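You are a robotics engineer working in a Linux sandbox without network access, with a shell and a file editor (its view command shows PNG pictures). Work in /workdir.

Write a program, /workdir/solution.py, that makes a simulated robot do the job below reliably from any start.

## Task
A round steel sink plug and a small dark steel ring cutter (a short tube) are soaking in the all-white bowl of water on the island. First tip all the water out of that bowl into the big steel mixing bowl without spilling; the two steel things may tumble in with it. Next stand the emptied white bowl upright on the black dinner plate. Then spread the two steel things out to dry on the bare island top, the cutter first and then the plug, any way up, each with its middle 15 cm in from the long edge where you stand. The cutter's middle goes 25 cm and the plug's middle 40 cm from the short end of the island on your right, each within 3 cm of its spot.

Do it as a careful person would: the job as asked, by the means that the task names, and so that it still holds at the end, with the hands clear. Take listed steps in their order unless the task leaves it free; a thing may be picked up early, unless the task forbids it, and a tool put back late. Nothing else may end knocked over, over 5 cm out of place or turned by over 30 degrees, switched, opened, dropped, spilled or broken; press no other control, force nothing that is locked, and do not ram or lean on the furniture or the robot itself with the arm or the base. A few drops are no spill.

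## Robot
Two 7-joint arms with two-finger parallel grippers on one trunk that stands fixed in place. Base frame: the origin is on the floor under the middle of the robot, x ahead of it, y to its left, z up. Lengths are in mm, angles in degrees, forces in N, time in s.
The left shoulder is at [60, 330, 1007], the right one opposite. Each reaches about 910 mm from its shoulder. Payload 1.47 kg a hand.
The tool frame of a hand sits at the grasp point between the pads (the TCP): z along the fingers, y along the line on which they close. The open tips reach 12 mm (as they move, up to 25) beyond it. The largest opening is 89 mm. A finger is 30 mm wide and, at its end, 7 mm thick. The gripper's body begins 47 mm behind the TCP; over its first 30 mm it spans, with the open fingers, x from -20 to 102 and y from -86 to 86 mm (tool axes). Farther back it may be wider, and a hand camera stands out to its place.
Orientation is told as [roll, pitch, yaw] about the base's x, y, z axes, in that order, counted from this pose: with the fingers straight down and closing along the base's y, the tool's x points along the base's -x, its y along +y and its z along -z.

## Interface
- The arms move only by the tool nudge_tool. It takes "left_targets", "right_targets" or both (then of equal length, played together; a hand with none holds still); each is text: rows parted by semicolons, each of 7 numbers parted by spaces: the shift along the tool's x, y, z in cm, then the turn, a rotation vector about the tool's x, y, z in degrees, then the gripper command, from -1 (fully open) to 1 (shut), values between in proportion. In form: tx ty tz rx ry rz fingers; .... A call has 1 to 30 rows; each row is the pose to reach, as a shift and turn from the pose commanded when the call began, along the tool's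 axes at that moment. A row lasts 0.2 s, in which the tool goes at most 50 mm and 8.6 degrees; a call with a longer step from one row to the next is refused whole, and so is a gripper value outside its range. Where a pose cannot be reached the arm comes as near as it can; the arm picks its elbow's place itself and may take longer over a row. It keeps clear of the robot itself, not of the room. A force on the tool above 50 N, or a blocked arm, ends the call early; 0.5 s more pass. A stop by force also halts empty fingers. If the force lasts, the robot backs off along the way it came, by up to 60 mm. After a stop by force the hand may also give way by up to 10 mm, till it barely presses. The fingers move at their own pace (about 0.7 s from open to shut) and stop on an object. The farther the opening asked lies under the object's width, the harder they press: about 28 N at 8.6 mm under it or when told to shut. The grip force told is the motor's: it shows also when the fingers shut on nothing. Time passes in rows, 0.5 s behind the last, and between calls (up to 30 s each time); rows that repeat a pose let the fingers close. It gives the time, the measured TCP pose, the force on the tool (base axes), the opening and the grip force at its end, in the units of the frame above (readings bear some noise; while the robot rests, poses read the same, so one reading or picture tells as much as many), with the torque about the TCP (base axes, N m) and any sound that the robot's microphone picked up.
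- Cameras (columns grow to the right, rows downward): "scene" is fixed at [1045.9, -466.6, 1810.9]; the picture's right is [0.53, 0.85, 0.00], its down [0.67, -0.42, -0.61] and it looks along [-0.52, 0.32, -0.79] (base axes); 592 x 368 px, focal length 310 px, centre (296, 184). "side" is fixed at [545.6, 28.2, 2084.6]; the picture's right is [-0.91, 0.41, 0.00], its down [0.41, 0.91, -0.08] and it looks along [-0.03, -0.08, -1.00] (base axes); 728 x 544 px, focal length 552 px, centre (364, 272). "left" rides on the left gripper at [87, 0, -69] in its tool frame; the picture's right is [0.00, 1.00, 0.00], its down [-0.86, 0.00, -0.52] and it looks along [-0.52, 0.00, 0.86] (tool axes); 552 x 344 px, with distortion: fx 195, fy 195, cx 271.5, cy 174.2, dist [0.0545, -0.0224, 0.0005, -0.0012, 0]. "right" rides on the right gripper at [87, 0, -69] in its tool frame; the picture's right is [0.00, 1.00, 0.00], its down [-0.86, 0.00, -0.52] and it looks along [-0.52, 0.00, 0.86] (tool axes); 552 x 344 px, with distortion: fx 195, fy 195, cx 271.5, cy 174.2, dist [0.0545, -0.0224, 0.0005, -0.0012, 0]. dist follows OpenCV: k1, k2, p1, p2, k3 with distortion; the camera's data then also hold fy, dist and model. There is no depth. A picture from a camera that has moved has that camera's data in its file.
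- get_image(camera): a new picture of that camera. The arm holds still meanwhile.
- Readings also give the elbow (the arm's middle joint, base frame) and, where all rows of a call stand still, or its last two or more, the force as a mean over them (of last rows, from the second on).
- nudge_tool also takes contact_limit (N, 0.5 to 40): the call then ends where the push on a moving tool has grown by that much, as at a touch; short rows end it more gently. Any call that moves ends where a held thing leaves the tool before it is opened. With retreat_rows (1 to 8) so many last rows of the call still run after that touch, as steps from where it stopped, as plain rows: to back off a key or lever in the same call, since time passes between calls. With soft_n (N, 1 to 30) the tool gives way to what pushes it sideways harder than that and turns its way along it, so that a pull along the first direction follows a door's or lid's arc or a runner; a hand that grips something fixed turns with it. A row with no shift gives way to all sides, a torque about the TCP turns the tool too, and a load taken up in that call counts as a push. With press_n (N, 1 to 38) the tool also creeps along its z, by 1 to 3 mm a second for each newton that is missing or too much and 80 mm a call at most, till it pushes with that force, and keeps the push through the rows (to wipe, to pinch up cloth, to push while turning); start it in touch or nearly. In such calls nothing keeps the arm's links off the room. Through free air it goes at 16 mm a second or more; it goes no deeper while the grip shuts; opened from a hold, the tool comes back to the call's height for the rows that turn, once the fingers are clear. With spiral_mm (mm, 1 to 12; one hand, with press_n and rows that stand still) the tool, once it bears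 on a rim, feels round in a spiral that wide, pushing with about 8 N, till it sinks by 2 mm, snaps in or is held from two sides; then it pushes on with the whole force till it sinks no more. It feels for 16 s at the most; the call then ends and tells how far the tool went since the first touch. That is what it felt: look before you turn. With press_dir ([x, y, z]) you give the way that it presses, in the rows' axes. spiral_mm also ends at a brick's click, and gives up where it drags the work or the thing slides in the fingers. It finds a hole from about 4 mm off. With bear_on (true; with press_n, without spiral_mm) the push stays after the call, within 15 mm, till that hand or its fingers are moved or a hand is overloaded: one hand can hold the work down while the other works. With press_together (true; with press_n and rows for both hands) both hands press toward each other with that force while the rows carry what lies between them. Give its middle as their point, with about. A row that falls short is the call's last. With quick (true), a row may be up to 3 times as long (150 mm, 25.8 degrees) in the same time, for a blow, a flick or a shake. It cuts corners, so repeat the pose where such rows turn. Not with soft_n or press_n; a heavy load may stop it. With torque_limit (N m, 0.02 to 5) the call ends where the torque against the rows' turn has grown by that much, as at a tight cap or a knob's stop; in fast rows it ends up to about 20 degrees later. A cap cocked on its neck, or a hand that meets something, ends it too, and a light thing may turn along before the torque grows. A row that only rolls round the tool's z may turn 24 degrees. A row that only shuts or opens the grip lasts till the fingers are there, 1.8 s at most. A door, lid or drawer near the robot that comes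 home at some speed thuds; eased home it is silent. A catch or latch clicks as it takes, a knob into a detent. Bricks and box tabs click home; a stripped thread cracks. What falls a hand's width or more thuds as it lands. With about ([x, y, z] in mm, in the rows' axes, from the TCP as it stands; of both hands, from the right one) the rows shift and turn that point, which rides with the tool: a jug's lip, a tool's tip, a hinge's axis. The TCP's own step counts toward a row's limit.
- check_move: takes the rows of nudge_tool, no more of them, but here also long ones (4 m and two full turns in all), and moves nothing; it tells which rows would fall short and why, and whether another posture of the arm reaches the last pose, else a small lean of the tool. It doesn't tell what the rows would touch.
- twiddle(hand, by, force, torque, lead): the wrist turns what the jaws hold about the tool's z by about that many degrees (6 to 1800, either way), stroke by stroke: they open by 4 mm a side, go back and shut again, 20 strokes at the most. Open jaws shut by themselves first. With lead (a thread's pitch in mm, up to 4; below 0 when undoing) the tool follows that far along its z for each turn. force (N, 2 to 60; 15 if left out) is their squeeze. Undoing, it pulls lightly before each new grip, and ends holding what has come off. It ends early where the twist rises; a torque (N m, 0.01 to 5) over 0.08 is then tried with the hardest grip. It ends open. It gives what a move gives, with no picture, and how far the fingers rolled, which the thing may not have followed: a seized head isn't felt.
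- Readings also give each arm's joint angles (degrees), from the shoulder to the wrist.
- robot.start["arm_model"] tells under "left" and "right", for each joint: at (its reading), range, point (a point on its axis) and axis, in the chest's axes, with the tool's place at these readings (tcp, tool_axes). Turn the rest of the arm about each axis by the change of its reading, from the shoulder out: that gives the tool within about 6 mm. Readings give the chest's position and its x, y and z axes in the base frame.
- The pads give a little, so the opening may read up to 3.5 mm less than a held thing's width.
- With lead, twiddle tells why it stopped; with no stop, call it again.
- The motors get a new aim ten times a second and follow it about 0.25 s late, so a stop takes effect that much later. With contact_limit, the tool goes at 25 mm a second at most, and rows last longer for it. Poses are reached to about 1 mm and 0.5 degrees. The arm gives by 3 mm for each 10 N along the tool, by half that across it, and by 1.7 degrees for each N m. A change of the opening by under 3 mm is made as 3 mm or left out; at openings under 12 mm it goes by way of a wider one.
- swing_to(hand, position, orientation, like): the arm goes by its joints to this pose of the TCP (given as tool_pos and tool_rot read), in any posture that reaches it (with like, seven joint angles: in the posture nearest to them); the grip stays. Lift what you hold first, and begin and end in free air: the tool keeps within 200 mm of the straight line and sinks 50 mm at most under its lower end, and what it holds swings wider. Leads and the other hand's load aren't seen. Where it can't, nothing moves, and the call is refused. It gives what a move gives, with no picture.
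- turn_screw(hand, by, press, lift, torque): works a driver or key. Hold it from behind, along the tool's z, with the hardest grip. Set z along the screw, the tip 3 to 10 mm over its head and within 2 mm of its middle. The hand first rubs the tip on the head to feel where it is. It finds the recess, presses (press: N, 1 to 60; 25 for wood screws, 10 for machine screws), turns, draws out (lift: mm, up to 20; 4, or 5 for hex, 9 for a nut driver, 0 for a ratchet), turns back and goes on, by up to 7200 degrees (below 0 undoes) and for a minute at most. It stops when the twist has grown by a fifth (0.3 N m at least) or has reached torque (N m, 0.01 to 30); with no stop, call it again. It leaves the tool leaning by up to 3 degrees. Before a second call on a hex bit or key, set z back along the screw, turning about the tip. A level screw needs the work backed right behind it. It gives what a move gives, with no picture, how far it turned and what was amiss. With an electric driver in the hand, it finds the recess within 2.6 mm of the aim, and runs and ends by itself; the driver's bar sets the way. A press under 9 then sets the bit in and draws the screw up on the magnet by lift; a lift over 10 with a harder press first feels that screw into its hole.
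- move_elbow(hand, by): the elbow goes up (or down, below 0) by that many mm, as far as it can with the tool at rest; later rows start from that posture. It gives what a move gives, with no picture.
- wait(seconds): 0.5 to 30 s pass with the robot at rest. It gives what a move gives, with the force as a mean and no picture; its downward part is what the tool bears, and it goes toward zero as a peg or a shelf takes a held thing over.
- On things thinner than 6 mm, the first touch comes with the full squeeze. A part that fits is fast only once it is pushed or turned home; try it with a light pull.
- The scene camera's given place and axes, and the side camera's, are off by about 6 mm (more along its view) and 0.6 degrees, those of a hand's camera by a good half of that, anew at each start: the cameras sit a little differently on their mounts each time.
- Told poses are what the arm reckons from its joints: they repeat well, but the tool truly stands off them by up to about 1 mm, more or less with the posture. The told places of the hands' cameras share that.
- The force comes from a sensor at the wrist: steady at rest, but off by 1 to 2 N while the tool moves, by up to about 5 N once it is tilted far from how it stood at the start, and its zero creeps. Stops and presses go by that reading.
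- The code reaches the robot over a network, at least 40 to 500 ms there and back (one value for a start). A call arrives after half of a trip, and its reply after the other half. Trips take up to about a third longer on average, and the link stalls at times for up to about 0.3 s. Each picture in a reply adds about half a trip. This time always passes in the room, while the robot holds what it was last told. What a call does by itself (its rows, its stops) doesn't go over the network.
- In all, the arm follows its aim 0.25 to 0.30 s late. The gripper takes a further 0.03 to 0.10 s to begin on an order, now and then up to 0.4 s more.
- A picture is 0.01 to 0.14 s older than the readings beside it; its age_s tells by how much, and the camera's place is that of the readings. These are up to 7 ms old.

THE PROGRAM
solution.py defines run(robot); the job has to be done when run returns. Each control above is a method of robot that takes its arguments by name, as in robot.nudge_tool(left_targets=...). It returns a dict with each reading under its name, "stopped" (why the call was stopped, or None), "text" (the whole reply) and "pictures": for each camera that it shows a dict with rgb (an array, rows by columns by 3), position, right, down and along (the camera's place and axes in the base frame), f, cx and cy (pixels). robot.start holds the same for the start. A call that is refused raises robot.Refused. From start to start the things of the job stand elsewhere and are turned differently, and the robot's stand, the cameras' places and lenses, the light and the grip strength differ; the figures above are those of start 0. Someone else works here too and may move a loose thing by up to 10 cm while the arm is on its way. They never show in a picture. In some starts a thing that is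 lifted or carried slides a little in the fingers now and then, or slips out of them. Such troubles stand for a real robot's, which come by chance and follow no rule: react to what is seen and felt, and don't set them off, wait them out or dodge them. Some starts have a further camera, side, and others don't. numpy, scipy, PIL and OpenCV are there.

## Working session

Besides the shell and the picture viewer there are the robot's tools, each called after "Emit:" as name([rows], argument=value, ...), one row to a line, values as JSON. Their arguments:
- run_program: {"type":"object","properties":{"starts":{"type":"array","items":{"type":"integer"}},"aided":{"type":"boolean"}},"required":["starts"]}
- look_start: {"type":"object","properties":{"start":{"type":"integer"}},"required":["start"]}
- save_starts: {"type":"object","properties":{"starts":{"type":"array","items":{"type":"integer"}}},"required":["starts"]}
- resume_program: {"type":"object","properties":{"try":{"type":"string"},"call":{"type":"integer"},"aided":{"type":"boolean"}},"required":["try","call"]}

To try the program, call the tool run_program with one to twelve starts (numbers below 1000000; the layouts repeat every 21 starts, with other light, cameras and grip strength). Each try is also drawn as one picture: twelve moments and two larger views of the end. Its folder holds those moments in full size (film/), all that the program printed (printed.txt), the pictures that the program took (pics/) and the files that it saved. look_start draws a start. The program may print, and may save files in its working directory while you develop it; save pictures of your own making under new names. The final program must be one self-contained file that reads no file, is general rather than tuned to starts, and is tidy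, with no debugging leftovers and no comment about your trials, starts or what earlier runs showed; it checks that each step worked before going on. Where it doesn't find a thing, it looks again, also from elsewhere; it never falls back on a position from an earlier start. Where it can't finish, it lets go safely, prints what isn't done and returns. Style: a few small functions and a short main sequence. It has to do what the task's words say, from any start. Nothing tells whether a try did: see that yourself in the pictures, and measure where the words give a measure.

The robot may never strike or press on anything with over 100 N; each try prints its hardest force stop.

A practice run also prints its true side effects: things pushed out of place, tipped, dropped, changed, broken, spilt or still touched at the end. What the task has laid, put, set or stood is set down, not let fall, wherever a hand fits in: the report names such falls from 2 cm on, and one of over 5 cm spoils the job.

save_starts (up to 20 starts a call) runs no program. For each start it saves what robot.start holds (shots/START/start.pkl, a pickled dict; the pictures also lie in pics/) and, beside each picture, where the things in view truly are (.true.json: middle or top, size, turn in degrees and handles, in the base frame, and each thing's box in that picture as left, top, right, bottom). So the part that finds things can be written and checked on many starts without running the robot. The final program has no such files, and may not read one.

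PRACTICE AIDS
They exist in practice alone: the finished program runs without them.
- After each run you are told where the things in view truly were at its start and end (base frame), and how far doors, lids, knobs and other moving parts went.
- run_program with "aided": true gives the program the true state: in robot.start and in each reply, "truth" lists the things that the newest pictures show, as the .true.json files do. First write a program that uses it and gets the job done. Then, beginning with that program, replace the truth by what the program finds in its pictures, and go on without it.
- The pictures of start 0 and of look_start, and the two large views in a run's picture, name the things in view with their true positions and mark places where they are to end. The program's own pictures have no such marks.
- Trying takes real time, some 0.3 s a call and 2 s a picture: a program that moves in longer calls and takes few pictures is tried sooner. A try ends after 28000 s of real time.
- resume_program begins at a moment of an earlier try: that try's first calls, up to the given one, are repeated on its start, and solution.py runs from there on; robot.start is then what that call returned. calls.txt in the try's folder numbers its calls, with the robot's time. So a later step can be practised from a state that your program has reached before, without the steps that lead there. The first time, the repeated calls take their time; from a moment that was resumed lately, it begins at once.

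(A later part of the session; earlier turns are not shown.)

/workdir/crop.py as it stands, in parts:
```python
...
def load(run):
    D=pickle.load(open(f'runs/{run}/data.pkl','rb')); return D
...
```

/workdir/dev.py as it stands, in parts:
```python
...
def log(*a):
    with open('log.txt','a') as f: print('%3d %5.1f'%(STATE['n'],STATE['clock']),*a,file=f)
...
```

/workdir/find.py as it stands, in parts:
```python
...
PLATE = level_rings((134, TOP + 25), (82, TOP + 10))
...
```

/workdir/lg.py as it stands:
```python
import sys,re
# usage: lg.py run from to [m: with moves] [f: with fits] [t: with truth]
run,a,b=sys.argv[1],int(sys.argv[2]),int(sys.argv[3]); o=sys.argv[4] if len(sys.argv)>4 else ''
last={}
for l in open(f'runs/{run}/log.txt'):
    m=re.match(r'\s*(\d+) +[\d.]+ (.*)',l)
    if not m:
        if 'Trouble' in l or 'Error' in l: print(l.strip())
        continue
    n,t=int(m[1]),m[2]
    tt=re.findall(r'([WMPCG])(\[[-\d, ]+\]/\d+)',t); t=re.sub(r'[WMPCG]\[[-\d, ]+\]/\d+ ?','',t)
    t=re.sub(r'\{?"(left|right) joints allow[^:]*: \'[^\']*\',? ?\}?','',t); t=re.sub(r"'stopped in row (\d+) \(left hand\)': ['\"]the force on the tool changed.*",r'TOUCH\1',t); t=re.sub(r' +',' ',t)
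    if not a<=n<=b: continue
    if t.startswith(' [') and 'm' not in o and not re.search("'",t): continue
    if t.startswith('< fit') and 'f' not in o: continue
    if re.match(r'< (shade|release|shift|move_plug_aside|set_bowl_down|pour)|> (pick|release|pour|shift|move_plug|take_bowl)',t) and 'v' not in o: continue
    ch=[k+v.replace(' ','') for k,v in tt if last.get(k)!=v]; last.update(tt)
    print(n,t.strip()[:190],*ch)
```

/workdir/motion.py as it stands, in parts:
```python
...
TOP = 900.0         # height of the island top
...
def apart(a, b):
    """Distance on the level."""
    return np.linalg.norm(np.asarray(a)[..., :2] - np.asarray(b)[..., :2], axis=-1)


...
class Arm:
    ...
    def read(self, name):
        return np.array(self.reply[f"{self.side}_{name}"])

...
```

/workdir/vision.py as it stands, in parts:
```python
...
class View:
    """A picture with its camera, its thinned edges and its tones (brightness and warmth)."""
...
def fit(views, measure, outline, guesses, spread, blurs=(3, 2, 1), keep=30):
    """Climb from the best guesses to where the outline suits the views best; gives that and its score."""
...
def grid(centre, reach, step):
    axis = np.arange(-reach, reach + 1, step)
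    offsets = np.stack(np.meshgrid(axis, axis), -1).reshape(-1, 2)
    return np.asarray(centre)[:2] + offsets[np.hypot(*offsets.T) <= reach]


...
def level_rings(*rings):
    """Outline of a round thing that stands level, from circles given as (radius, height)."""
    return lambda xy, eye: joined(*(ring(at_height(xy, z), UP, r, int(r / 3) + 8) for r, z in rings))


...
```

```bash
cd /workdir && cat find.py flip.py
```

```text
# ---------------------------------------------------------------- finding things

WHITE_BOWL = level_rings((75.5, TOP + 69))
BOWL_ON_PLATE = level_rings((75.5, TOP + 75))
MIXING_BOWL = level_rings((129.5, TOP + 125), (122.3, TOP + 123))
UPTURNED_BOWL = level_rings((128, TOP + 3), (55, TOP + 125))
PLATE = level_rings((134, TOP + 25), (82, TOP + 10))
PLUG_KNOB_UP = tilted_rings((34.3, 0, 32), (28, 3, 16), (9, 20, 12))
PLUG_KNOB_DOWN = tilted_rings((34, 0, 32), (27.7, 5, 16), (4.8, 6, 12))
CUTTER_ON_END = tilted_rings((9.7, 15, 20), (9.7, -14, 10))
# how each may lie: least score, measure, outline, height over the ground, mean and scatter of the axis
POSTURES = {"plug": [(0.4, View.edginess, PLUG_KNOB_UP, (3, 30), 2 * UP, (1, 1, 1)),
                     (0.4, View.edginess, PLUG_KNOB_DOWN, (15, 35), -2 * UP, (1, 1, 1))],
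            "cutter": [(0.42, View.darkness, cutter_outline, (10, 10), 0, (1, 1, 0)),
                       (0.55, View.darkness, cutter_outline, (10, 30), 0, (1, 1, 1)),
                       (0.37, View.edginess, CUTTER_ON_END, (15, 15), UP, (0, 0, 0))]}
SOLIDS = {"cutter": [(10, 0, 15)], "plug": [(34, 0, 4), (10, 12, 11)]}      # cylinders: radius, offset, half length
MIXING_WALL = (55, 66, 87, 100, 113, 121), TOP + np.array([4.4, 13, 36, 52, 85, 125])


def room_views(robot):
    return [View(robot.get_image(camera=c)["pictures"][c]) for c in ("scene", "side") if c in robot.start["pictures"]]


def aim(target, camera_heading, distance, lean=25.0):
    """The pose in which the hand's camera has the target in the middle of its picture."""
    R = attitude(camera_heading, lean)
    return target - R @ ((87, 0, -69) + distance * np.array([-0.52, 0, 0.86])), R


def look_lean(arm, place):
    return np.clip((apart(place, arm.shoulder) - 250) / 6, 8, 25)


def shade(views, outline, place):
    """A thing's brightness against the pictures' own, and the share of it that is coloured."""
    tones = np.vstack([v.tones_at(outline(place[None], v.eye)[0]) - np.median(v.tones, (0, 1)) for v in views])
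    return np.nanmedian(tones[:, 0]), np.mean(np.abs(tones[:, 1]) > 0.4)


def pick_out(views, outline, places, least, suits=lambda place: True):
    """The best place for an outline that also passes a test, with its score; None if there is none."""
    for _ in range(4):
        place, score = fit(views, View.edginess, outline, places, 4, (3, 2))
        if score < least:
            break
        if suits(place):
            return place, score
        places = places[apart(places, place) > 60]
    return None, 0


def spot_dishes(views):
    """Rough places of the white bowl, the plate and the mixing bowl, and whether that is upside down."""
    def all_white(place):
        bright, coloured = shade(views, level_rings((70, TOP + 60), (68, TOP + 45), (60, TOP + 30)), place)
        return bright > 0 and coloured < 0.06

    places = grid((500, 200), 750, 8)
    white, _ = pick_out(views, WHITE_BOWL, places, 0.4, all_white)
    plate, _ = pick_out(views, PLATE, places, 0.3, lambda p: shade(views, level_rings((105, TOP + 20)), p)[0] < -0.4)
    if white is None or plate is None:
        return None
    places = places[(apart(places, plate) > 220) & (apart(places, white) > 150)]
    (mixing, upright), (other, upturned) = (pick_out(views, o, places, 0.3) for o in (MIXING_BOWL, UPTURNED_BOWL))
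    if max(upright, upturned) > 0:
        return white, plate, mixing if upright > upturned else other, upright <= upturned


def survey(arm, views):
    for place in ((500, 100), (450, -100), (450, 450), None):
        dishes = spot_dishes(views)
        if dishes:
            return dishes
        if place:
            arm.hop(*aim(at_height(place, TOP), arm.bearing(np.array(place)), 480))
            views = [arm.view()] + room_views(arm.robot)
    raise Trouble("the bowls and the plate were not all found")


def locate(arm, outline, near, least):
    """Where a round thing stands now, up to 130 mm from where it was; the hand shifts if its view is poor."""
    for shift in ((0, 0, 0), (0, 0, 40), (-50, 0, 30)):
        if any(shift):
            arm.travel(arm.p + turn(UP, arm.bearing(arm.p)) @ shift, step=25)
        close = arm.view()
        rough, _ = fit([close] + room_views(arm.robot), View.edginess, outline, grid(near, 130, 5), 3, (3, 2))
        place, score = fit([close], View.edginess, outline, grid(rough, 16, 2), 1, (2, 1))
        if score >= least:
            return place
    raise Trouble(f"lost sight of the dish that stood at {np.round(near)}")


def on_island(corner, inward, along):
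    return at_height(corner, TOP) + inward * unit(corner[2]) + along * unit(corner[2] + 90)


def spot_corner(views, bowl):
    """Roughly the island's near right corner: where the tone of the top, as it is around a bowl, ends."""
    tops = {v: np.nanmedian(v.tones_at(ring(at_height(bowl, TOP), UP, 130, 48)[0]), 0) for v in views}

    def border(view, outline, blur):
        outside, inside = (np.exp(-np.linalg.norm((tones - tops[view]) / (0.5, 0.1), axis=-1))
                           for tones in view.beside(outline, blur))
        return np.nan_to_num(inside - outside).mean(-1)

    guesses = np.array([[*xy, a] for a in np.arange(-60, 61, 4.0) for xy in grid((350, -350), 480, 20)])
    return fit(views, border, corner_outline, guesses, (8, 8, 1), (6, 4, 2, 1))[0]


def find_corner(arm, views, bowl):
    """The corner from several looks down on it: only edges at the top's height agree between them."""
    close, rough = [], spot_corner(views, bowl)
    for inward, along in ((110, 260), (240, 320), (170, 400), (60, 340), (280, 440)):
        look = aim(on_island(rough, inward, along), rough[2] - 90, 430, 45)
        if not (arm.reaches(look) and arm.go(*look)):
            continue
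        close.append(arm.view())
        if len(close) > 1:
            rough = spot_corner(views + close, bowl)
            guesses = np.array([[*xy, rough[2] + a] for a in np.arange(-3, 3.1, 0.5) for xy in grid(rough, 40, 4)])
            corner, score = fit(close, View.edginess, corner_outline, guesses, (2, 2, 0.3))
            if score > 0.18 and apart(corner, rough) < 14:
                return corner
    raise Trouble("the island's corner was not found")


def in_bowl(place, mixing):
    return apart(place, mixing) < 100


def ground(points, mixing, inside, margin=1):
    """Height of what lies under points, as met from inside the mixing bowl or from beside it."""
    radius = apart(points, mixing)
    return np.interp(radius + margin, *MIXING_WALL) if inside else TOP + 125 * (radius - margin < 128)


def distance(points, name, g):
    """How far points are from the cutter or the plug."""
    along = (points - g[:3]) @ g[3:]
    radial = np.linalg.norm(points - g[:3] - along[..., None] * g[3:], axis=-1)
    return np.min([np.maximum(radial - r, np.abs(along - h) - half) for r, h, half in SOLIDS[name]], 0)


def middle(name, g):
    return g[:3] + (9.5 if name == "plug" else 0) * g[3:]


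def rests(name, g):
    """Whether the thing could lie like this on the bare top."""
    lowest = min(g[2] + h * g[5] - half * abs(g[5]) - r * np.hypot(g[3], g[4]) for r, h, half in SOLIDS[name])
    return lowest > TOP - 10 and middle(name, g)[2] < TOP + 24


def spot_steel(views, place, mixing):
    """Cutter and plug near a place, as far as they show: middle (of the plug's disc) and axis (toward its knob)."""
    def free(points, margin):
        return distance(points, "plug", seen["plug"]) > margin if seen else np.isfinite(points[..., 0])

    def search(name, least, measure, outline, heights, axis, scatter):
        xy = place[:2] + grid((0, 0), 80, 1) * (0.8 if inside else 1.6)
        guesses = np.hstack([at_height(xy, ground(xy, mixing, inside) + RNG.uniform(*heights, len(xy))),
                             normed(RNG.normal(size=(len(xy), 3)) * scatter + axis)])
        spread = np.append((2.5, 2.5, min(np.ptp(heights), 3)), np.multiply(scatter, 0.15))
        g, score = fit(views, measure, outline, guesses[free(guesses[:, :3], 10)], spread, (4, 3, 2, 1))
        g[2], g[3:] = max(g[2], ground(g, mixing, inside) + heights[0]), normed(g[3:])
        possible = free(g[:3], 4) and (inside or rests(name, g))
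        return score * possible - least, g

    seen, inside = {}, in_bowl(place, mixing)
    for name, postures in POSTURES.items():
        excess, g = max((search(name, *posture) for posture in postures), key=lambda result: result[0])
        if excess > 0:
            seen[name] = g
    return seen


def inspect(arm, place, mixing):
    """Look at a place from three sides, close up."""
    way = arm.bearing(place)
    p, R = aim(at_height(place, TOP + 10), way, 215 if in_bowl(place, mixing) else 255, look_lean(arm, place))
    arm.hop(p - 20 * unit(way), R, CRUISE - 20)
    views = [arm.view()]
    for side in (90, -90):
        arm.go(p + 42 * unit(way + side), R)
        views.append(arm.view())
    return spot_steel(views, place, mixing)


def watch_mixing_bowl(arm, near):
    arm.hop(*aim(at_height(near, TOP), arm.bearing(near), 310, look_lean(arm, near)))
    return locate(arm, MIXING_BOWL, near, 0.35)


# ---------------------------------------------------------------- a mixing bowl that stands upside down

def watch_upturned_bowl(arm, near):
    arm.hop(*aim(at_height(near, TOP + 60), arm.bearing(near), 330, look_lean(arm, near)))
    return locate(arm, UPTURNED_BOWL, near, 0.3)


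def drag(arm, place, goal):
    """Slide the upturned bowl by pressing on its base; gives the place where it is seen in the end."""
    for _ in range(4):
        arm.opening = 0
        arm.travel(at_height(place, TOP + 170), attitude(arm.bearing(place)))
        lower(arm, TOP + 140)
        arm.go(at_height(goal + 10 * normed(goal - place), arm.p[2]), step=12, press_n=12)
        arm.go(arm.p + 40 * UP)
        place = watch_upturned_bowl(arm, goal)
        if apart(place, goal) < 15:
            return place
    raise Trouble("the upturned mixing bowl does not slide")


def rim_pose(rim, way, tilt):
    """Pose and opening of the hand at the rim of the mixing bowl, tipped toward `way` from upside down."""
    R, opening = attitude(way + 90, min(95 + 0.35 * tilt, 169 - tilt), way), max(OPEN - 1.4 * tilt, 12) * (tilt < 56)
    return rim + R @ (0, max(opening / 2 - 3.5, 0), 18), R, opening


def hook_rim(arm, place, way):
    """Lift the overhanging rim on one finger, so that the bowl tips up, and pinch it; whether it is held."""
    far = at_height(place, TOP + 3) + 126 * unit(way)
    arc = [rim_pose(far + 252 * (np.sin(np.radians(t)) * UP - np.cos(np.radians(t)) * unit(way)), way, t)
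           for t in np.linspace(0, 55, 30)]
    p, R, arm.opening = arc[0]
    outside = p - 12 * UP - 60 * unit(way)
    arm.travel(at_height(outside, CRUISE + 30), R)
    arm.travel(outside, step=20)
    arm.go(p - 12 * UP, step=6, contact_limit=4)
    if arm.go(p, step=4) and arm.play(arc) and arm.grip(0) > 3:
        return True
    arm.opening = OPEN
    arm.play([pose for pose in arc[::-1] if pose[0][2] < arm.p[2]])
    arm.travel(outside, R, step=10)
    arm.rise(CRUISE + 30)
    return False


def turn_over(arm, home, way):
    """Turn the bowl that hangs by its rim upright, and stand it at a place."""
    start, end = at_height(arm.p, TOP + 285), at_height(home, TOP + 285) + 125 * unit(way - 90)
    arc = [rim_pose(start + (end - start) * s, way - 90 * s, 56 + 124 * s) for s in eased(60)]
    if arm.go(start, step=10) and arm.play(arc):
        arm.go(at_height(arm.p, TOP + 140), step=15)
    lower(arm, TOP + 90)
    leave_bowl(arm)


def slide_home(arm, place, home):
    """Where the upright bowl stands off its place, slide it there by its rim."""
    for _ in range(3):
        place = watch_mixing_bowl(arm, place)
        if apart(place, home) < 25:
            break
        way, arm.opening = arm.bearing(place) - 120, 34
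        p, R, _ = rim_pose(at_height(place, TOP + 125) + 125 * unit(way), way, 180)
        arm.hop(p - 45 * R[:, 2], R)
        if arm.go(p, step=8, contact_limit=5) and arm.grip(0) > 3:
            with suppress(Slipped):
                arm.go(p + at_height(home - place, 0), step=8)
        leave_bowl(arm)
    return place


def right_mixing_bowl(arm, near, corner):
    """Slide the bowl till it overhangs the edge, take it by its rim, turn it over and stand it where it was."""
    home = place = watch_upturned_bowl(arm, near)
    way = corner[2]
    brink = on_island(corner, 66, (home - corner[:2]) @ unit(way + 90)[:2] + 150)[:2]
    for _ in range(3):
        with suppress(Slipped):
            if hook_rim(arm, drag(arm, place, brink), way):
                turn_over(arm, home, way)
        go_home(arm)
        *_, place, upturned = survey(arm, [arm.view()] + room_views(arm.robot))
        if not upturned:
            return slide_home(arm, place, home)
        place = watch_upturned_bowl(arm, place)
    raise Trouble("the mixing bowl is still upside down")
```

```bash
cd /workdir && cat task.py
```

```text
# ---------------------------------------------------------------- the white bowl

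# the pouring lip's path: tilt, distance past the mixing bowl's middle, height over the island
LIP_PATH = np.array([[0, 55, 225], [15, 65, 130], [30, 55, 90], [45, 40, 65], [60, 15, 52], [75, -10, 45],
                     [90, -32, 45], [105, -38, 47], [120, -45, 65]])


def bowl_pose(foot, way, tilt=0.0, pivot=(0, 0, 0)):
    """The hand's pose on the white bowl, which faces `way` from the hand and is tipped about a point of its own."""
    tip = turn(UP, way) @ turn((0, 1, 0), tilt)
    return foot + turn(UP, way) @ pivot + tip @ np.subtract((-66.5, 0, 50), pivot), tip @ attitude(-90, 23, 0)


def take_bowl(arm, place, floor=TOP):
    """Pinch the white bowl's near wall and lift it."""
    for _ in range(5):
        arm.opening = 32
        p, R = bowl_pose(at_height(place, floor), arm.bearing(place))
        arm.hop(p - 90 * R[:, 2], R, CRUISE if apart(arm.p, p) > 150 else 0)
        before, place = place, locate(arm, level_rings((75.5, floor + 69)), place, 0.45)
        if apart(before, place) > 25:
            continue
        p, R = bowl_pose(at_height(place, floor), arm.bearing(place))
        arm.travel(p - 60 * R[:, 2], R)
        if arm.go(p, step=8, contact_limit=5) and 8 < arm.grip(0) < 20:
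            return arm.travel(p + 25 * UP, step=8)
        leave_bowl(arm)
    raise Trouble("the white bowl could not be taken")


def bowl_is_empty(arm):
    """Whether the inside of the held bowl shows white all over."""
    p, R = bowl_pose(np.zeros(3), 0.0)
    inside = np.vstack([ring(z * UP, UP, r, 40)[0] for r, z in ((15, 9), (30, 12), (45, 22), (55, 34), (63, 48))])
    bright = arm.view().tones_at(arm.p + (inside[inside[:, 0] > 10] - p) @ R @ arm.R.T)[:, 0]
    return np.mean(bright < np.nanmedian(bright) - 0.6) < 0.03


def pour(arm, mixing):
    """Tip the held bowl out low inside the mixing bowl; gives that bowl's place."""
    def pose(tilt, rise=0.0):
        past, height = (np.interp(tilt, LIP_PATH[:, 0], LIP_PATH[:, k]) for k in (1, 2))
        way = arm.bearing(mixing) + 90
        return bowl_pose(at_height(mixing, TOP + height + rise - 68) + (past - 75) * unit(way), way, tilt, (75, 0, 68))

    arm.rise(pose(0)[0][2], 25)
    for _ in range(3):
        arm.travel(*pose(0), step=30)
        before, mixing = mixing, locate(arm, MIXING_BOWL, mixing, 0.13)
        if apart(before, mixing) < 25:
            break
    for last in (112, 120, 120):
        arm.travel(*pose(0), step=20)
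        tipped = arm.play([pose(tilt) for tilt in [*np.arange(2, last, 2.0)] + [last] * 8])
        arm.rise(pose(last, 110)[0][2], 20)
        empty = tipped and bowl_is_empty(arm)
        arm.travel(*pose(0), step=30)
        if empty:
            return mixing
    raise Trouble("the white bowl did not come empty")


def empty_white_bowl(arm, white, mixing):
    for _ in range(4):
        try:
            take_bowl(arm, white)
            return pour(arm, mixing)
        except Slipped:
            white = arm.ahead(170)
    raise Trouble("the white bowl keeps slipping out")


def set_bowl_down(arm, place, floor):
    """Stand the held bowl at a place. At the end of the arm's reach its near edge goes down first."""
    way, beyond = arm.bearing(place), max(0, apart(place, arm.shoulder) - 818)
    tilt = np.clip((beyond - 10) / 5.3, 0, 11)
    foot = at_height(place, floor) - (beyond - 5.3 * tilt) * unit(way)
    p, R = bowl_pose(foot, way, -tilt, (-33, 0, 0))
    arm.travel(p + 25 * UP, R, step=25)
    lower(arm, p[2] - 10)


def watch_plate(arm, near):
    """Bring the held bowl up before the plate; gives the plate's place."""
    for _ in range(3):
        way = arm.bearing(near)
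        arm.travel(*bowl_pose(at_height(near, TOP + 140) - 110 * unit(way), way), step=30)
        before, near = near, locate(arm, PLATE, near, 0.13)
        if apart(before, near) < 40:
            break
    return near


def stand_on_plate(arm, plate):
    bowl = None
    for _ in range(4):
        with suppress(Slipped):
            if bowl is not None:
                take_bowl(arm, bowl, TOP + 6 * (apart(bowl, plate) < 134))
            plate = watch_plate(arm, plate)
            set_bowl_down(arm, plate, TOP + 6)
        bowl = arm.ahead(170)
        leave_bowl(arm)
        bowl, plate = locate(arm, BOWL_ON_PLATE, bowl, 0.45), locate(arm, PLATE, plate, 0.13)
        if apart(bowl, plate) < 45:
            return
    raise Trouble("the white bowl is not on the plate")


# ---------------------------------------------------------------- the cutter and the plug

def tip_reach(opening):
    return np.sqrt(55 ** 2 - (opening / 2 - 9) ** 2) - 30


def finger_points(opening):
    """Points on the ends of the fingers, in tool axes."""
    return np.array([(x, side * (opening / 2 + out), tip_reach(opening) - back) for x in np.linspace(-15, 15, 5)
                     for out, back in ((0, 0), (7, 0), (0, 8), (7, 8), (0, 16), (9, 20)) for side in (1, -1)])


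def body_points(opening):
    """Points on the knuckles, the gripper's body and its camera, in tool axes."""
    knuckles = [(x, opening / 2 + out, tip_reach(opening) - back) for x in (-15, 15) for out, back in ((24, 38), (46, 58))]
    body = [(x, y, z) for x, y in ((-40, 0), (-36, 45), (-18, 62), (18, 62), (36, 45)) for z in range(-80, -180, -14)]
    half = np.array(knuckles + body + [(108, 28, -42), (108, 28, -68), (108, 28, -95), (70, 28, -42)])
    return np.vstack([half, half * (1, -1, 1)])


def way_out(R):
    """The way nearest to straight up that lies in the plane of the pads."""
    return normed(UP - R[:, 1] * R[2, 1])


def over(p, R):
    """Where the hand starts down to a grasp."""
    return at_height(p + 35 * way_out(R), CRUISE - 30)


def grasp_near(name, g, camera, lean, toward, aside, deep):
    """The grasp that comes nearest to a wish: pose, the width held, and how well the pads cover the thing (0 to 1)."""
    R, axis = attitude(camera, lean, camera + toward), g[3:]
    if name == "cutter" and abs(R[:, 1] @ axis) > 0.7:
        width, y, touch = 30, axis * np.sign(R[:, 1] @ axis), ring(g[:3], axis, 9.5, 8)[0]
    else:
        width, span = (20, (-13, 13)) if name == "cutter" else (19, (15, 21)) if axis[2] > 0 else (68, (-2, 2))
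        y, touch = normed(R[:, 1] - axis * (R[:, 1] @ axis)), g[:3] + np.linspace(*span, 7)[:, None] * axis
    z = normed(R[:, 2] - y * (R[:, 2] @ y))
    R = np.column_stack([np.cross(y, z), y, z])
    x, _, z = ((touch - touch.mean(0)) @ R).T
    cover = np.clip(np.minimum(15 - np.abs(x - aside), deep - z) / 8, 0, 1).mean()
    return touch.mean(0) + R @ (aside, 0, deep - tip_reach(width)), R, width, cover


def level_lean(name, g, R):
    """The hand's lean that sets a thing down level from this grasp."""
    down = R.T @ (-UP if name == "cutter" else -g[3:] * np.sign(g[5]))
    return np.degrees(np.arctan2(-down[0], down[2]))


def leans_at(arm, spot):
    """The least and the most that the hand may lean when it sets something down at a spot."""
    return np.clip((apart(spot, arm.shoulder) - 600) / 5, 0, 30), 35


def room_for(name, seen, mixing, p, R, width):
    """How far the hand stays clear of the ground, the mixing bowl, the other steel thing and the plug's disc."""
    g, inside = seen[name], in_bowl(seen[name], mixing)
    tips = p + np.vstack([finger_points(width + 15), finger_points(width)]) @ R.T
    body = p + body_points(width + 15) @ R.T
    room = [np.min(tips[:, 2] - ground(tips, mixing, inside)) + 1, np.min(body[:, 2] - ground(body, mixing, inside, 6))]
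    room += [distance(np.vstack([tips, tips + 14 * way_out(R), body]), other, seen[other]).min() - 1
             for other in seen if other != name]
    if width == 19:
        room.append(np.min((tips - g[:3]) @ g[3:]) - 4)
    return min(room)


def plan_grasp(arm, name, seen, mixing, leans):
    """The fullest grasp that has room and suits the set-down; None if all are blocked."""
    def rated(wish):
        p, R, width, cover = grasp_near(name, seen[name], *wish)
        room, level = room_for(name, seen, mixing, p, R, width), level_lean(name, seen[name], R)
        handy = R[2, 2] < -0.72 and 35 < arm.roll(p, R) < 325 and arm.spans(over(p, R), R)
        merit = 10 * cover + 0.6 * min(room, 3) - 0.05 * abs(level - np.clip(level, *leans)) - 6 * (1 + R[2, 2])
        return merit + 3 * min(room, 0) - 30 * ((room < 0) + (cover < 0.2) + 2 * (not handy)), wish, (p, R, width)

    wishes = RNG.uniform((0, 0, -70, -11, 0), (360, 35, 70, 11, 12), (1500, 5))
    options = sorted(map(rated, wishes), key=lambda option: -option[0])[:12]
    for _ in range(80):
        options = [max(option, rated(option[1] + RNG.normal(size=5) * (6, 3, 12, 1.5, 1)), key=lambda o: o[0])
                   for option in options]
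    for merit, _, (p, R, width) in sorted(options, key=lambda option: -option[0]):
        if merit > -10 and arm.reaches((over(p, R), R), (p, R)):
            return p, R, width


def covered(name, seen):
    """Whether this is the cutter, and the plug lies in the way of lifting it."""
    g = seen[name]
    above = g[:3] + np.linspace(-14, 14, 5)[:, None, None] * g[3:] + np.arange(12, 45, 4)[:, None] * UP
    return name == "cutter" and "plug" in seen and distance(above, "plug", seen["plug"]).min() < 6


def pick(arm, p, R, width):
    """Close on a thing and lift it a little; whether it came along."""
    clear = p + 35 * way_out(R)
    arm.rise(CRUISE - 30)
    arm.opening = width + 15
    arm.travel(over(p, R), R)
    if arm.go(clear, step=20, contact_limit=5):
        if not arm.go(p, step=4, contact_limit=3):
            arm.go(arm.p + 2 * way_out(R))
        if np.linalg.norm(arm.p - p) < 9 and not width - 8 < arm.grip(0) < width + 14:
            arm.grip(width + 15)
        arm.go(clear, step=8)
    return arm.holds


def carry(arm, p, R, mixing):
    """Take a held thing to a pose, low except near the mixing bowl."""
    if apart(arm.p, mixing) < 240:
        past = p if apart(p, mixing) < 250 else at_height(mixing + 250 * normed(p[:2] - mixing), p[2])
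        arm.rise(CRUISE - 15, 22)
        arm.travel(at_height(past, CRUISE - 15), R, 22)
        arm.travel(past, R, 22)
    arm.travel(p, R, 22)


def release(arm):
    """Set the held steel thing down right under the hand."""
    lower(arm, TOP + 15)
    arm.grip(max(arm.read("finger_gap"), 19) + 12)
    arm.travel(arm.p + 40 * UP, step=10)


def shift(arm, name, g, grasp, spot, camera_heading, leans, mixing):
    """Pick a thing and set it down at a spot; False if it was missed or slipped out."""
    p, R, _ = grasp
    lay = attitude(camera_heading, np.clip(level_lean(name, g, R), *leans))
    with suppress(Slipped):
        if pick(arm, *grasp):
            carry(arm, at_height(spot - lay @ R.T @ (middle(name, g) - p), TOP + 68), lay, mixing)
            release(arm)
            return True
    return False


def move_plug_aside(arm, seen, mixing):
    """Lay the plug across the mixing bowl's floor from the cutter, which is under its raised side if unseen."""
    plug = seen["plug"]
    cutter = seen["cutter"][:2] if "cutter" in seen else plug[:2] - 40 * plug[3:5] * np.sign(plug[5])
    inward, grasp = heading(cutter - mixing), plan_grasp(arm, "plug", seen, mixing, (8, 15))
    spot = at_height(mixing, TOP) - np.clip(58 - apart(cutter, mixing), 26, 35) * unit(inward)
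    camera = inward + np.clip(wrap(arm.bearing(mixing) - inward), -55, 55)
    if grasp:
        shift(arm, "plug", plug, grasp, spot, camera, (8, 15), mixing)


def search_places(arm, last, mixing):
    """Where to look for a thing: twice where it was last, then ever farther around."""
    offsets = grid(last, 510, 170) - mixing
    around = mixing + normed(offsets) * np.maximum(np.linalg.norm(offsets, axis=1, keepdims=True), 175)
    places = [mixing] + [place for place in around if 250 < apart(place, arm.shoulder) < 800]
    return [last[:2]] + sorted(places, key=lambda place: apart(place, last))


def lay_out(arm, name, last, spot, mixing):
    """Bring a steel thing to its spot from wherever it is, till it is seen there; gives the mixing bowl's place."""
    places, asides, leans, set_down = [], 0, leans_at(arm, spot), True
    for _ in range(36):
        place, *places = places or search_places(arm, last, mixing)
        arm.opening = OPEN
        try:
            if in_bowl(arm.p, mixing):
                arm.rise(CRUISE)
            if in_bowl(place, mixing):
                place = mixing = watch_mixing_bowl(arm, mixing)
            seen = inspect(arm, place, mixing)
            if name in seen:
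                last, places = middle(name, seen[name]), []
                if set_down and apart(last, spot) < 17:
                    return mixing
            grasp = name in seen and not covered(name, seen) and plan_grasp(arm, name, seen, mixing, leans)
            if grasp:
                set_down = shift(arm, name, seen[name], grasp, spot, arm.bearing(spot), leans, mixing)
                last = arm.ahead(20)
            elif name == "cutter" and "plug" in seen and in_bowl(last, mixing) and in_bowl(place, mixing) and asides < 7:
                places, asides = [], asides + 1
                move_plug_aside(arm, seen, mixing)
        except Trouble:
            if arm.holds:
                raise
            go_home(arm)
    raise Trouble(f"the {name} is not on its spot")


# ---------------------------------------------------------------- the job

def let_go(arm, bare):
    """Set whatever the hand holds down on a bare place, and take the hand away."""
    with suppress(Slipped):
        if arm.holds and arm.read("finger_gap") < 16.5:
            arm.go(at_height(arm.p, CRUISE + 50), step=20)
            arm.travel(*bowl_pose(at_height(bare, TOP + 150), arm.bearing(bare)), step=20)
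            set_bowl_down(arm, bare, TOP)
            leave_bowl(arm)
        elif arm.holds:
            arm.hop(at_height(bare, TOP + 72), attitude(arm.bearing(bare), 15), step=20)
            release(arm)
    go_home(arm)


def run(robot):
    todo = ["empty the white bowl", "stand it on the plate", "lay out the cutter", "lay out the plug"]
    arm, other, white = Arm(robot, "left"), Arm(robot, "right"), None
    try:
        views = [arm.view(robot.start), other.view(robot.start)] + room_views(robot)
        other.swing(*PARKED, [-100, 12, 0, 70, 0, 85, -90])
        go_home(arm)
        white, plate, mixing, upturned = survey(arm, views)
        corner = find_corner(arm, views, white)
        if upturned:
            mixing = right_mixing_bowl(arm, mixing, corner)
        mixing = empty_white_bowl(arm, white, watch_mixing_bowl(arm, mixing))
        todo.pop(0)
        stand_on_plate(arm, plate)
        todo.pop(0)
        spots = {"cutter": on_island(corner, 150, 250), "plug": on_island(corner, 150, 400)}
        for name, spot in spots.items():
            mixing = lay_out(arm, name, mixing, spot, mixing)
            todo.pop(0)
        todo.append("check that the cutter has stayed on its spot")
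        lay_out(arm, "cutter", spots["cutter"], spots["cutter"], mixing)
    except (Trouble, robot.Refused) as trouble:
        print(f"Stopped: {trouble}. Not done: {'; '.join(todo)}.")
    try:
        let_go(arm, white)
    except (Trouble, robot.Refused) as trouble:
        print(f"The hand is not clear: {trouble}.")
```

```bash
cd /workdir && cat t29.py; echo ------; cat t28.py; echo -----; tail -30 t29.txt; echo ----; tail -30 t28.txt; cat dev.py; cat ev.sh; ls runs | tail -30
```

```text
import glob,pickle,re,sys,numpy as np
exec(open('motion.py').read()+open('vision.py').read()+open('find.py').read())
np.set_printoptions(suppress=True,precision=2,linewidth=200)
from multiprocessing import Pool
def W(a,b):
    def m(v,o,bl):
        x,y=v.beside(o,bl); return np.tanh(np.nan_to_num(x-y)@(a,b)).mean(-1)
    return m
def one(d):
    L=open(d+'/log.txt').read().split('\n'); D=[x for x in pickle.load(open(d+'/data.pkl','rb')) if x['cam']=='left']
    out=[]; last=None
    for i,l in enumerate(L):
        if '< spot_steel' in l:
            n=int(l.split()[0]); T={k:np.array(eval(v),float) for k,v in re.findall(r'([WMPCG])(\[[^\]]*\])',l)}
            vs=[View(x['pic']) for x in D if x['n']<=n][-3:]
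            v=vs[0]; c=v.eye+v.axes[:,2]*(910-v.eye[2])/v.axes[2,2]
            if apart(c,T['M'])<110 or (d.endswith('021_start22') and n>150): continue
            xy=c[:2]+grid((0,0),80,1)*1.6
            gs=np.hstack([at_height(xy,910),normed(RNG.normal(size=(len(xy),3))*(1,1,0))])
            r=[d[5:],n]
            for m in (W(1.4,-10),W(1.0,-14),W(0.5,-16)):
                g,s=fit(vs,m,cutter_outline,gs,np.array([2.5,2.5,0,.15,.15,0]),(4,3,2,1))
                r+=[round(float(s),2),g[:2].round().astype(int).tolist()]
            out.append(r+[re.search(r'C\[[^\]]*\]/\d+',l).group(0)])
    return out
R=sum(Pool(4).map(one,sorted(glob.glob('runs/02[1-9]_*'))),[])
pickle.dump(R,open('t29.pkl','wb'))
for r in sorted(R,key=lambda r:r[6]): print(*r)
------
import glob,pickle,re,sys,numpy as np
exec(open('motion.py').read()+open('vision.py').read()+open('find.py').read())
np.set_printoptions(suppress=True,precision=2,linewidth=200)
from multiprocessing import Pool
def both(v,o,b): return (v.edginess(o,b)+v.darkness(o,b))/2
def one(d):
    L=open(d+'/log.txt').read().split('\n'); D=[x for x in pickle.load(open(d+'/data.pkl','rb')) if x['cam']=='left']
    out=[]; last=None
    for i,l in enumerate(L):
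        if '< spot_steel' in l:
            n=int(l.split()[0]); T={k:np.array(eval(v),float) for k,v in re.findall(r'([WMPCG])(\[[^\]]*\])',l)}
            vs=[View(x['pic']) for x in D if x['n']<=n][-3:]
            v=vs[0]; c=v.eye+v.axes[:,2]*(910-v.eye[2])/v.axes[2,2]
            if apart(c,T['M'])<110 or (d.endswith('021_start22') and n>150): continue
            xy=c[:2]+grid((0,0),80,1)*1.6
            gs=np.hstack([at_height(xy,910),normed(RNG.normal(size=(len(xy),3))*(1,1,0))])
            r=[d[5:],n]
            for m in (View.darkness,View.edginess,both):
                g,s=fit(vs,m,cutter_outline,gs,np.array([2.5,2.5,0,.15,.15,0]),(4,3,2,1))
                r+=[round(float(s),2),g[:2].round().astype(int).tolist()]
            out.append(r+[re.search(r'C\[[^\]]*\]/\d+',l).group(0)])
    return out
R=sum(Pool(4).map(one,sorted(glob.glob('runs/02[1-9]_*'))),[])
pickle.dump(R,open('t28.pkl','wb'))
for r in sorted(R,key=lambda r:r[6]): print(*r)
-----
023_start53 278 0.8 [480,-213] 0.84 [480,-213] 0.83 [480,-213] C[522,276,946]/90
021_start20 142 0.83 [480,-164] 0.86 [480,-164] 0.84 [480,-164] C[480,202,943]/90
022_start26 118 0.82 [527,298] 0.86 [527,298] 0.84 [527,298] C[525,295,910]/90
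022_start26 204 0.82 [527,298] 0.85 [527,298] 0.84 [527,298] C[525,295,910]/90
023_start53 218 0.81 [480,-213] 0.85 [480,-213] 0.84 [480,-213] C[522,276,946]/90
021_start23 107 0.86 [522,-108] 0.87 [522,-108] 0.85 [522,-108] C[523,-109,910]/90
021_start23 162 0.85 [522,-108] 0.87 [522,-108] 0.85 [522,-108] C[523,-109,910]/90
021_start0 161 0.86 [540,-222] 0.88 [540,-222] 0.86 [540,-222] C[539,-220,910]/90
021_start17 137 0.83 [462,83] 0.87 [462,83] 0.86 [462,83] C[462,86,910]/90
023_start30 327 0.83 [488,-113] 0.87 [488,-113] 0.86 [488,-113] C[484,-114,910]/90
021_start0 106 0.87 [540,-222] 0.89 [540,-222] 0.87 [540,-222] C[539,-220,910]/90
023_start36 153 0.85 [548,-171] 0.88 [548,-171] 0.87 [548,-171] C[560,243,945]/90
021_start17 162 0.84 [483,-211] 0.89 [483,-211] 0.88 [483,-211] C[484,-209,910]/90
021_start18 163 0.87 [487,-112] 0.89 [487,-112] 0.88 [487,-112] C[484,-112,910]/90
022_start22 152 0.87 [549,-153] 0.9 [549,-153] 0.88 [549,-153] C[542,-158,910]/90
022_start22 211 0.88 [549,-153] 0.9 [549,-153] 0.88 [549,-153] C[542,-158,910]/90
023_start31 172 0.86 [529,-107] 0.89 [528,-107] 0.88 [528,-107] C[527,-109,910]/90
021_start18 107 0.87 [487,-112] 0.9 [487,-112] 0.89 [487,-112] C[484,-112,910]/90
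022_start25 113 0.87 [478,-117] 0.9 [478,-117] 0.89 [478,-117] C[476,-120,910]/90
022_start25 174 0.86 [478,-117] 0.9 [478,-117] 0.89 [478,-117] C[476,-120,910]/90
023_start28 113 0.85 [480,-108] 0.9 [479,-108] 0.89 [479,-108] C[477,-108,910]/90
023_start28 172 0.85 [479,-108] 0.9 [479,-107] 0.89 [479,-107] C[477,-108,910]/90
023_start36 262 0.86 [530,-162] 0.89 [530,-162] 0.89 [530,-162] C[560,243,945]/90
021_start17 242 0.86 [483,-212] 0.9 [483,-211] 0.9 [483,-211] C[484,-209,910]/90
023_start27 114 0.87 [476,-107] 0.9 [476,-107] 0.9 [476,-107] C[474,-107,910]/90
023_start27 173 0.88 [476,-107] 0.91 [476,-107] 0.9 [476,-107] C[474,-107,910]/90
023_start31 113 0.86 [528,-107] 0.9 [528,-106] 0.9 [528,-107] C[527,-109,910]/90
023_start36 174 0.88 [568,-232] 0.91 [568,-232] 0.9 [568,-233] C[560,243,945]/90
023_start36 200 0.87 [530,-162] 0.9 [529,-162] 0.9 [529,-162] C[560,243,945]/90
021_start22 138 0.88 [520,-134] 0.92 [520,-134] 0.92 [520,-134] C[514,-139,910]/90
----
022_start26 118 0.82 [527, 298] 0.56 [527, 297] 0.69 [527, 298] C[525, 295, 910]/90
023_start28 113 0.85 [479, -108] 0.52 [479, -108] 0.69 [479, -108] C[477, -108, 910]/90
023_start36 262 0.86 [530, -162] 0.53 [530, -162] 0.69 [530, -162] C[560, 243, 945]/90
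021_start17 162 0.84 [483, -211] 0.56 [483, -211] 0.7 [483, -211] C[484, -209, 910]/90
021_start18 163 0.87 [487, -112] 0.54 [487, -112] 0.7 [487, -112] C[484, -112, 910]/90
021_start20 197 0.82 [480, -164] 0.58 [480, -164] 0.7 [480, -164] C[480, 202, 943]/90
022_start11 235 0.8 [486, -211] 0.6 [486, -211] 0.7 [486, -211] C[511, 282, 950]/83
022_start24 147 0.79 [474, 65] 0.61 [474, 65] 0.7 [474, 65] C[475, 63, 910]/90
022_start26 204 0.82 [527, 298] 0.58 [527, 297] 0.7 [527, 298] C[525, 295, 910]/90
023_start28 172 0.85 [479, -108] 0.54 [479, -107] 0.7 [479, -107] C[477, -108, 910]/90
023_start30 268 0.82 [488, -112] 0.59 [488, -112] 0.7 [488, -112] C[484, -114, 910]/90
023_start30 327 0.83 [488, -113] 0.56 [488, -113] 0.7 [488, -113] C[484, -114, 910]/90
021_start0 161 0.86 [540, -222] 0.55 [540, -222] 0.71 [540, -222] C[539, -220, 910]/90
021_start20 142 0.83 [480, -164] 0.59 [480, -164] 0.71 [480, -164] C[480, 202, 943]/90
022_start22 152 0.87 [549, -153] 0.55 [549, -153] 0.71 [549, -153] C[542, -158, 910]/90
022_start22 211 0.88 [549, -153] 0.55 [549, -153] 0.71 [549, -153] C[542, -158, 910]/90
022_start25 174 0.86 [478, -117] 0.56 [478, -117] 0.71 [478, -117] C[476, -120, 910]/90
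023_start31 113 0.86 [528, -107] 0.55 [528, -107] 0.71 [528, -107] C[527, -109, 910]/90
023_start36 153 0.85 [548, -171] 0.58 [548, -171] 0.71 [548, -171] C[560, 243, 945]/90
023_start36 200 0.87 [530, -162] 0.56 [529, -162] 0.71 [529, -162] C[560, 243, 945]/90
021_start0 106 0.87 [540, -222] 0.58 [540, -222] 0.72 [540, -222] C[539, -220, 910]/90
021_start17 137 0.83 [462, 83] 0.61 [462, 83] 0.72 [462, 83] C[462, 86, 910]/90
021_start23 162 0.85 [522, -108] 0.59 [522, -108] 0.72 [522, -108] C[523, -109, 910]/90
022_start25 113 0.87 [478, -117] 0.58 [478, -117] 0.72 [478, -117] C[476, -120, 910]/90
023_start27 173 0.88 [476, -107] 0.56 [476, -107] 0.72 [476, -107] C[474, -107, 910]/90
023_start31 172 0.86 [529, -107] 0.58 [528, -107] 0.72 [528, -107] C[527, -109, 910]/90
023_start36 174 0.88 [568, -232] 0.59 [568, -232] 0.73 [568, -232] C[560, 243, 945]/90
021_start22 138 0.88 [520, -134] 0.61 [520, -134] 0.74 [520, -134] C[514, -139, 910]/90
021_start23 107 0.86 [522, -108] 0.62 [522, -108] 0.74 [522, -108] C[523, -109, 910]/90
023_start27 114 0.87 [476, -107] 0.62 [476, -107] 0.74 [476, -107] C[474, -107, 910]/90


import pickle,time,traceback
np.set_printoptions(suppress=True,linewidth=200,precision=2)
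DATA=[]; STATE={'n':0,'truth':{},'clock':0}
def log(*a):
    with open('log.txt','a') as f: print('%3d %5.1f'%(STATE['n'],STATE['clock']),*a,file=f)
def short(x):
    if isinstance(x,np.ndarray): return str(x.round(2 if x.size==6 else 1)) if x.size<8 else 'R(y%.0f l%.0f)'%(yaw_and_lean(x)[0],np.linalg.norm(yaw_and_lean(x)[1])) if x.shape==(3,3) else '.'
    if isinstance(x,(tuple,list)): return '('+' '.join(short(i) for i in x)+')'
    if isinstance(x,dict): return '{'+' '.join(k+':'+short(v) for k,v in x.items())+'}'
    if isinstance(x,(float,np.floating)): return '%.2f'%x
    if isinstance(x,(str,int,bool,np.bool_,type(None))): return str(x)
    return '.'
NAMES={'cereal bowl':'W','steel mixing bowl':'M','dinner plate':'P','dark steel cookie cutter':'C','plug':'G'}
def tr(): return ' '.join('%s%s/%d'%(NAMES[n],[int(v) for v in t['centre']],t['tilt']) for n,t in STATE['truth'].items())
class Spy:
    def __init__(s,r): s.r=r; s.start=r.start; s.Refused=r.Refused; s.note(r.start)
    def note(s,o):
        STATE['clock']=o.get('clock',STATE['clock'])
        for t in o.get('truth') or []:
            if t['name'] in NAMES and (t['name'] not in STATE['truth'] or np.linalg.norm(np.subtract(t['centre'],STATE['truth'][t['name']]['centre']))<350): STATE['truth'][t['name']]=t
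    def __getattr__(s,name):
        def call(**k):
            o=getattr(s.r,name)(**k); STATE['n']+=1; s.note(o)
            if name=='check_move':
                if 'short' in o['text']: log('   check:',o['text'][:200].replace('\n',' '))
            elif name=='get_image': DATA.append(dict(n=STATE['n'],cam=k['camera'],pic=o['pictures'][k['camera']],truth=dict(STATE['truth'])))
            else:
                extra={a[:60]:str(v)[:70] for a,v in o.items() if not a.startswith(('left_','right_','chest')) and a not in('text','truth','pictures','clock','stopped','arm_model')}
                h='right' if 'right_targets' in k or k.get('hand')=='right' else 'left'
                log('     ',np.round(o[h+'_tool_pos']).astype(int),'F',o[h+'_wrist_force'],'gap',o[h+'_finger_gap'],'q',np.round(o[h+'_joint angles']).astype(int).tolist(),extra or '',tr())
            return o
        return call
def spy(name,args=False):
    f=globals()[name]
    def g(*a,**k):
        if args: log('>',name,short(a),tr())
        o=f(*a,**k); log('<',name,short(o),'' if name=='fit' else tr()); return o
    globals()[name]=g
for n in('fit','locate','spot_dishes','shade','find_corner','spot_corner','spot_steel','plan_grasp','covered','bowl_is_empty'): spy(n)
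for n in('take_bowl','pour','set_bowl_down','pick','move_plug_aside','shift','lay_out'): spy(n,True)
for n in('right_mixing_bowl','let_go','hook_rim','turn_over','slide_home','drag','go_home'):
    if n in globals(): spy(n,True)
_run=run
def run(robot):
    try: _run(Spy(robot))
    except Exception: log(traceback.format_exc()); print(traceback.format_exc()[-300:])
    finally:
        pickle.dump(DATA,open('data.pkl','wb')); log('END',tr())
# events of a run: anything heard, stops other than touches, failed picks, checks
for d in runs/$1_*; do r=${d#runs/}; echo "== $r"; python3 lg.py $r 0 2000 | grep -E "heard|left the|pick False|check:|None$|Trouble|Error|blocked|TOUCH.*M\[" | grep -v "let_go" | cut -c1-${2:-170}; done
022_start25
022_start26
022_start53
023_start27
023_start28
023_start29
023_start30
023_start31
023_start33
023_start34
023_start35
023_start36
023_start53
024_start30
024_start33
024_start37
024_start38
024_start39
024_start40
024_start41
024_start42
024_start43
024_start44
025_start46
025_start47
025_start48
025_start49
025_start54
025_start74
026_start49
```

```bash
cd /workdir && python3 lg.py 025_start48 85 105 f | cut -c1-200; python3 lg.py 024_start40 40 75 f | grep -v "^ *[0-9]* *[0-9.]*  *\[" | cut -c1-200
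```

```text
88 < fit ([786.3 0.4] 0.44)
88 < fit ([784.2 3.8] 0.32)
88 < locate [784.2 3.8] W[499,402,1092]/1 M[495,421,962]/0 P[780,0,912]/0 C[571,44,1087]/1 G[509,429,928]/20
88 > set_bowl_down (. [784.2 3.8] 906.00)
97 < fit ([788.8 3.8] 0.78)
97 < fit ([787.7 3.6] 0.71)
97 < locate [787.7 3.6]
99 < fit ([821.7 10.7] 0.37)
99 < fit ([822.9 11.2] 0.27)
99 < locate [822.9 11.2]
99 > lay_out (. cutter [496.5 418.5] [ 480.4 -109.1 900. ] [496.5 418.5])
47 < bowl_is_empty True W[477,212,1146]/114 M[483,255,962]/0 P[780,-100,912]/0 C[447,289,914]/90 G[476,281,929]/21
54 < fit ([ 784. -103.8] 0.48)
54 < fit ([785.6 -97.1] 0.34)
54 < locate [785.6 -97.1] W[481,237,1091]/2
54 > set_bowl_down (. [785.6 -97.1] 906.00)
64 < fit ([781.1 -95.3] 0.81)
64 < fit ([780.7 -94.9] 0.68)
64 < locate [780.7 -94.9]
67 < fit ([ 784.4 -102.7] 0.50)
67 < fit ([ 785.5 -103.6] 0.24)
67 < locate [ 785.5 -103.6]
67 > lay_out (. cutter [484.1 256.7] [ 484.1 -214.5 900. ] [484.1 256.7])
75 < fit ([484.3 256.8] 0.66)
75 < fit ([484.3 257.8] 0.66)
75 < locate [484.3 257.8]
```

```bash
cd /workdir && cat > t30.py <<'E'
import glob,pickle,re,sys,numpy as np
exec(open('motion.py').read()+open('vision.py').read()+open('find.py').read())
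np.set_printoptions(suppress=True,precision=1,linewidth=200)
from multiprocessing import Pool
RIM=level_rings((134,TOP+25))
def one(d):
    L=open(d+'/log.txt').read().split('\n'); D=pickle.load(open(d+'/data.pkl','rb'))
    out=[]
    for i,l in enumerate(L):
        if '> set_bowl_down' in l:
            loc=[j for j in range(i,len(L)) if '< locate' in L[j]][:2]
            if len(loc)<2: continue
            n0,n1=(int(L[j].split()[0]) for j in loc)
            pics=[x for x in D if n0<x['n']<=n1]
            if not pics or 'dinner plate' not in pics[0]['truth']: continue
            P=np.array(pics[0]['truth']['dinner plate']['centre'][:2],float)
            close=View(pics[0]['pic']); room=[View(x['pic']) for x in pics[1:3] if x['cam']!='left']
            r=[d[5:],n1]
            for rm in (room,room[:1]):
              for o in (PLATE,RIM):
                rough,s0=fit([close]+rm,View.edginess,o,grid(P+(4,3),130,5),3,(3,2))
                pl,s=fit([close],View.edginess,o,grid(rough,16,2),1,(2,1))
                r+=['%3.0f/%.2f'%(apart(pl,P),s)]
            out.append(r)
    return out
R=sum(Pool(4).map(one,sorted(glob.glob('runs/02[1-9]_*'))),[])
for r in R: print(*r)
E
time python3 t30.py
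```

```text
multiprocessing.pool.RemoteTraceback: 
"""
Traceback (most recent call last):
  File "/workdir/t30.py", line 7, in one
    L=open(d+'/log.txt').read().split('\n'); D=pickle.load(open(d+'/data.pkl','rb'))
      ~~~~^^^^^^^^^^^^^^
FileNotFoundError: [Errno 2] No such file or directory: 'runs/025_start49/log.txt'
"""

The above exception was the direct cause of the following exception:

Traceback (most recent call last):
  File "/workdir/t30.py", line 26, in <module>
    R=sum(Pool(4).map(one,sorted(glob.glob('runs/02[1-9]_*'))),[])
          ~~~~~~~~~~~^^^^^^^^^^^^^^^^^^^^^^^^^^^^^^^^^^^^^^^^^
FileNotFoundError: [Errno 2] No such file or directory: 'runs/025_start49/log.txt'

real	0m48.510s
user	1m28.142s
sys	0m3.247s
```

```bash
cd /workdir && sed -i "s#sorted(glob.glob('runs/02\[1-9\]_\*'))#[p[:-9] for p in sorted(glob.glob('runs/02[1-9]_*/data.pkl'))]#" t30.py && time python3 t30.py
```

```text
021_start0 69   6/0.06   6/0.09   6/0.06   6/0.09
021_start17 70  23/0.00  23/0.00  15/0.03  18/0.05
021_start18 69  10/0.18   9/0.21   9/0.18   9/0.21
021_start19 69  17/0.05  17/0.08  25/0.05  25/0.08
021_start20 71  19/0.00  19/0.00  29/0.00  29/0.00
021_start22 69  10/0.17   8/0.19  10/0.17   8/0.19
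021_start23 69  17/0.00  16/0.00  14/0.00  15/0.00
021_start53 109  22/0.00  20/0.00  34/0.00  34/0.00
022_start11 113   3/0.23   2/0.35   3/0.23   2/0.35
022_start22 64  10/0.24  10/0.35  10/0.24  10/0.35
022_start24 64   4/0.26   4/0.38   4/0.26   4/0.38
022_start25 64   8/0.24   8/0.37   8/0.24   6/0.32
022_start26 67   5/0.20   5/0.33   5/0.20   5/0.33
022_start53 113   4/0.18   5/0.28   4/0.18   5/0.28
023_start27 64   1/0.24   1/0.38   1/0.24   1/0.38
023_start28 64   5/0.24   2/0.37   5/0.24   2/0.37
023_start29 66   4/0.26   4/0.36   4/0.26   4/0.36
023_start30 66   4/0.23   4/0.36   4/0.23   4/0.36
023_start31 64   1/0.22   1/0.33   1/0.22   1/0.33
023_start33 65   4/0.21   4/0.36   4/0.21   4/0.36
023_start34 64   9/0.26   5/0.24   9/0.25   5/0.24
023_start35 64   6/0.26   6/0.36   6/0.26   6/0.36
023_start36 66   5/0.21   5/0.30   5/0.21   5/0.30
023_start53 131   2/0.19   5/0.28   2/0.19   5/0.28
024_start30 66   5/0.23   4/0.36   5/0.23   4/0.36
024_start33 65   3/0.21   3/0.34   3/0.21   3/0.34
024_start37 64   1/0.22   2/0.33   1/0.22   2/0.33
024_start38 65   5/0.23   3/0.34   5/0.23   3/0.34
024_start39 64   5/0.22   5/0.38   5/0.22   5/0.38
024_start40 67   6/0.20   9/0.30   6/0.20   6/0.25
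024_start41 66   3/0.18   3/0.28   7/0.16   5/0.21
024_start42 64   8/0.25   8/0.33   8/0.25   8/0.33
024_start43 64   3/0.22   3/0.33   3/0.22   3/0.33
024_start44 65   3/0.26   5/0.41   3/0.26   5/0.41
025_start46 70   4/0.25   4/0.42   4/0.25   4/0.42
025_start47 68   7/0.20   7/0.26   7/0.20   7/0.26
025_start48 74   3/0.50   3/0.75   3/0.50   3/0.75
025_start48 99  45/0.26  49/0.33  45/0.26  49/0.33
025_start54 61   2/0.41   2/0.67   2/0.41   2/0.67
025_start74 132   3/0.20   2/0.27   3/0.20   2/0.27
026_start49 60  14/0.37  10/0.52  10/0.37  10/0.52
026_start49 85   5/0.18   7/0.25   5/0.18   7/0.25
real	0m47.827s
user	1m27.609s
sys	0m2.290s
```

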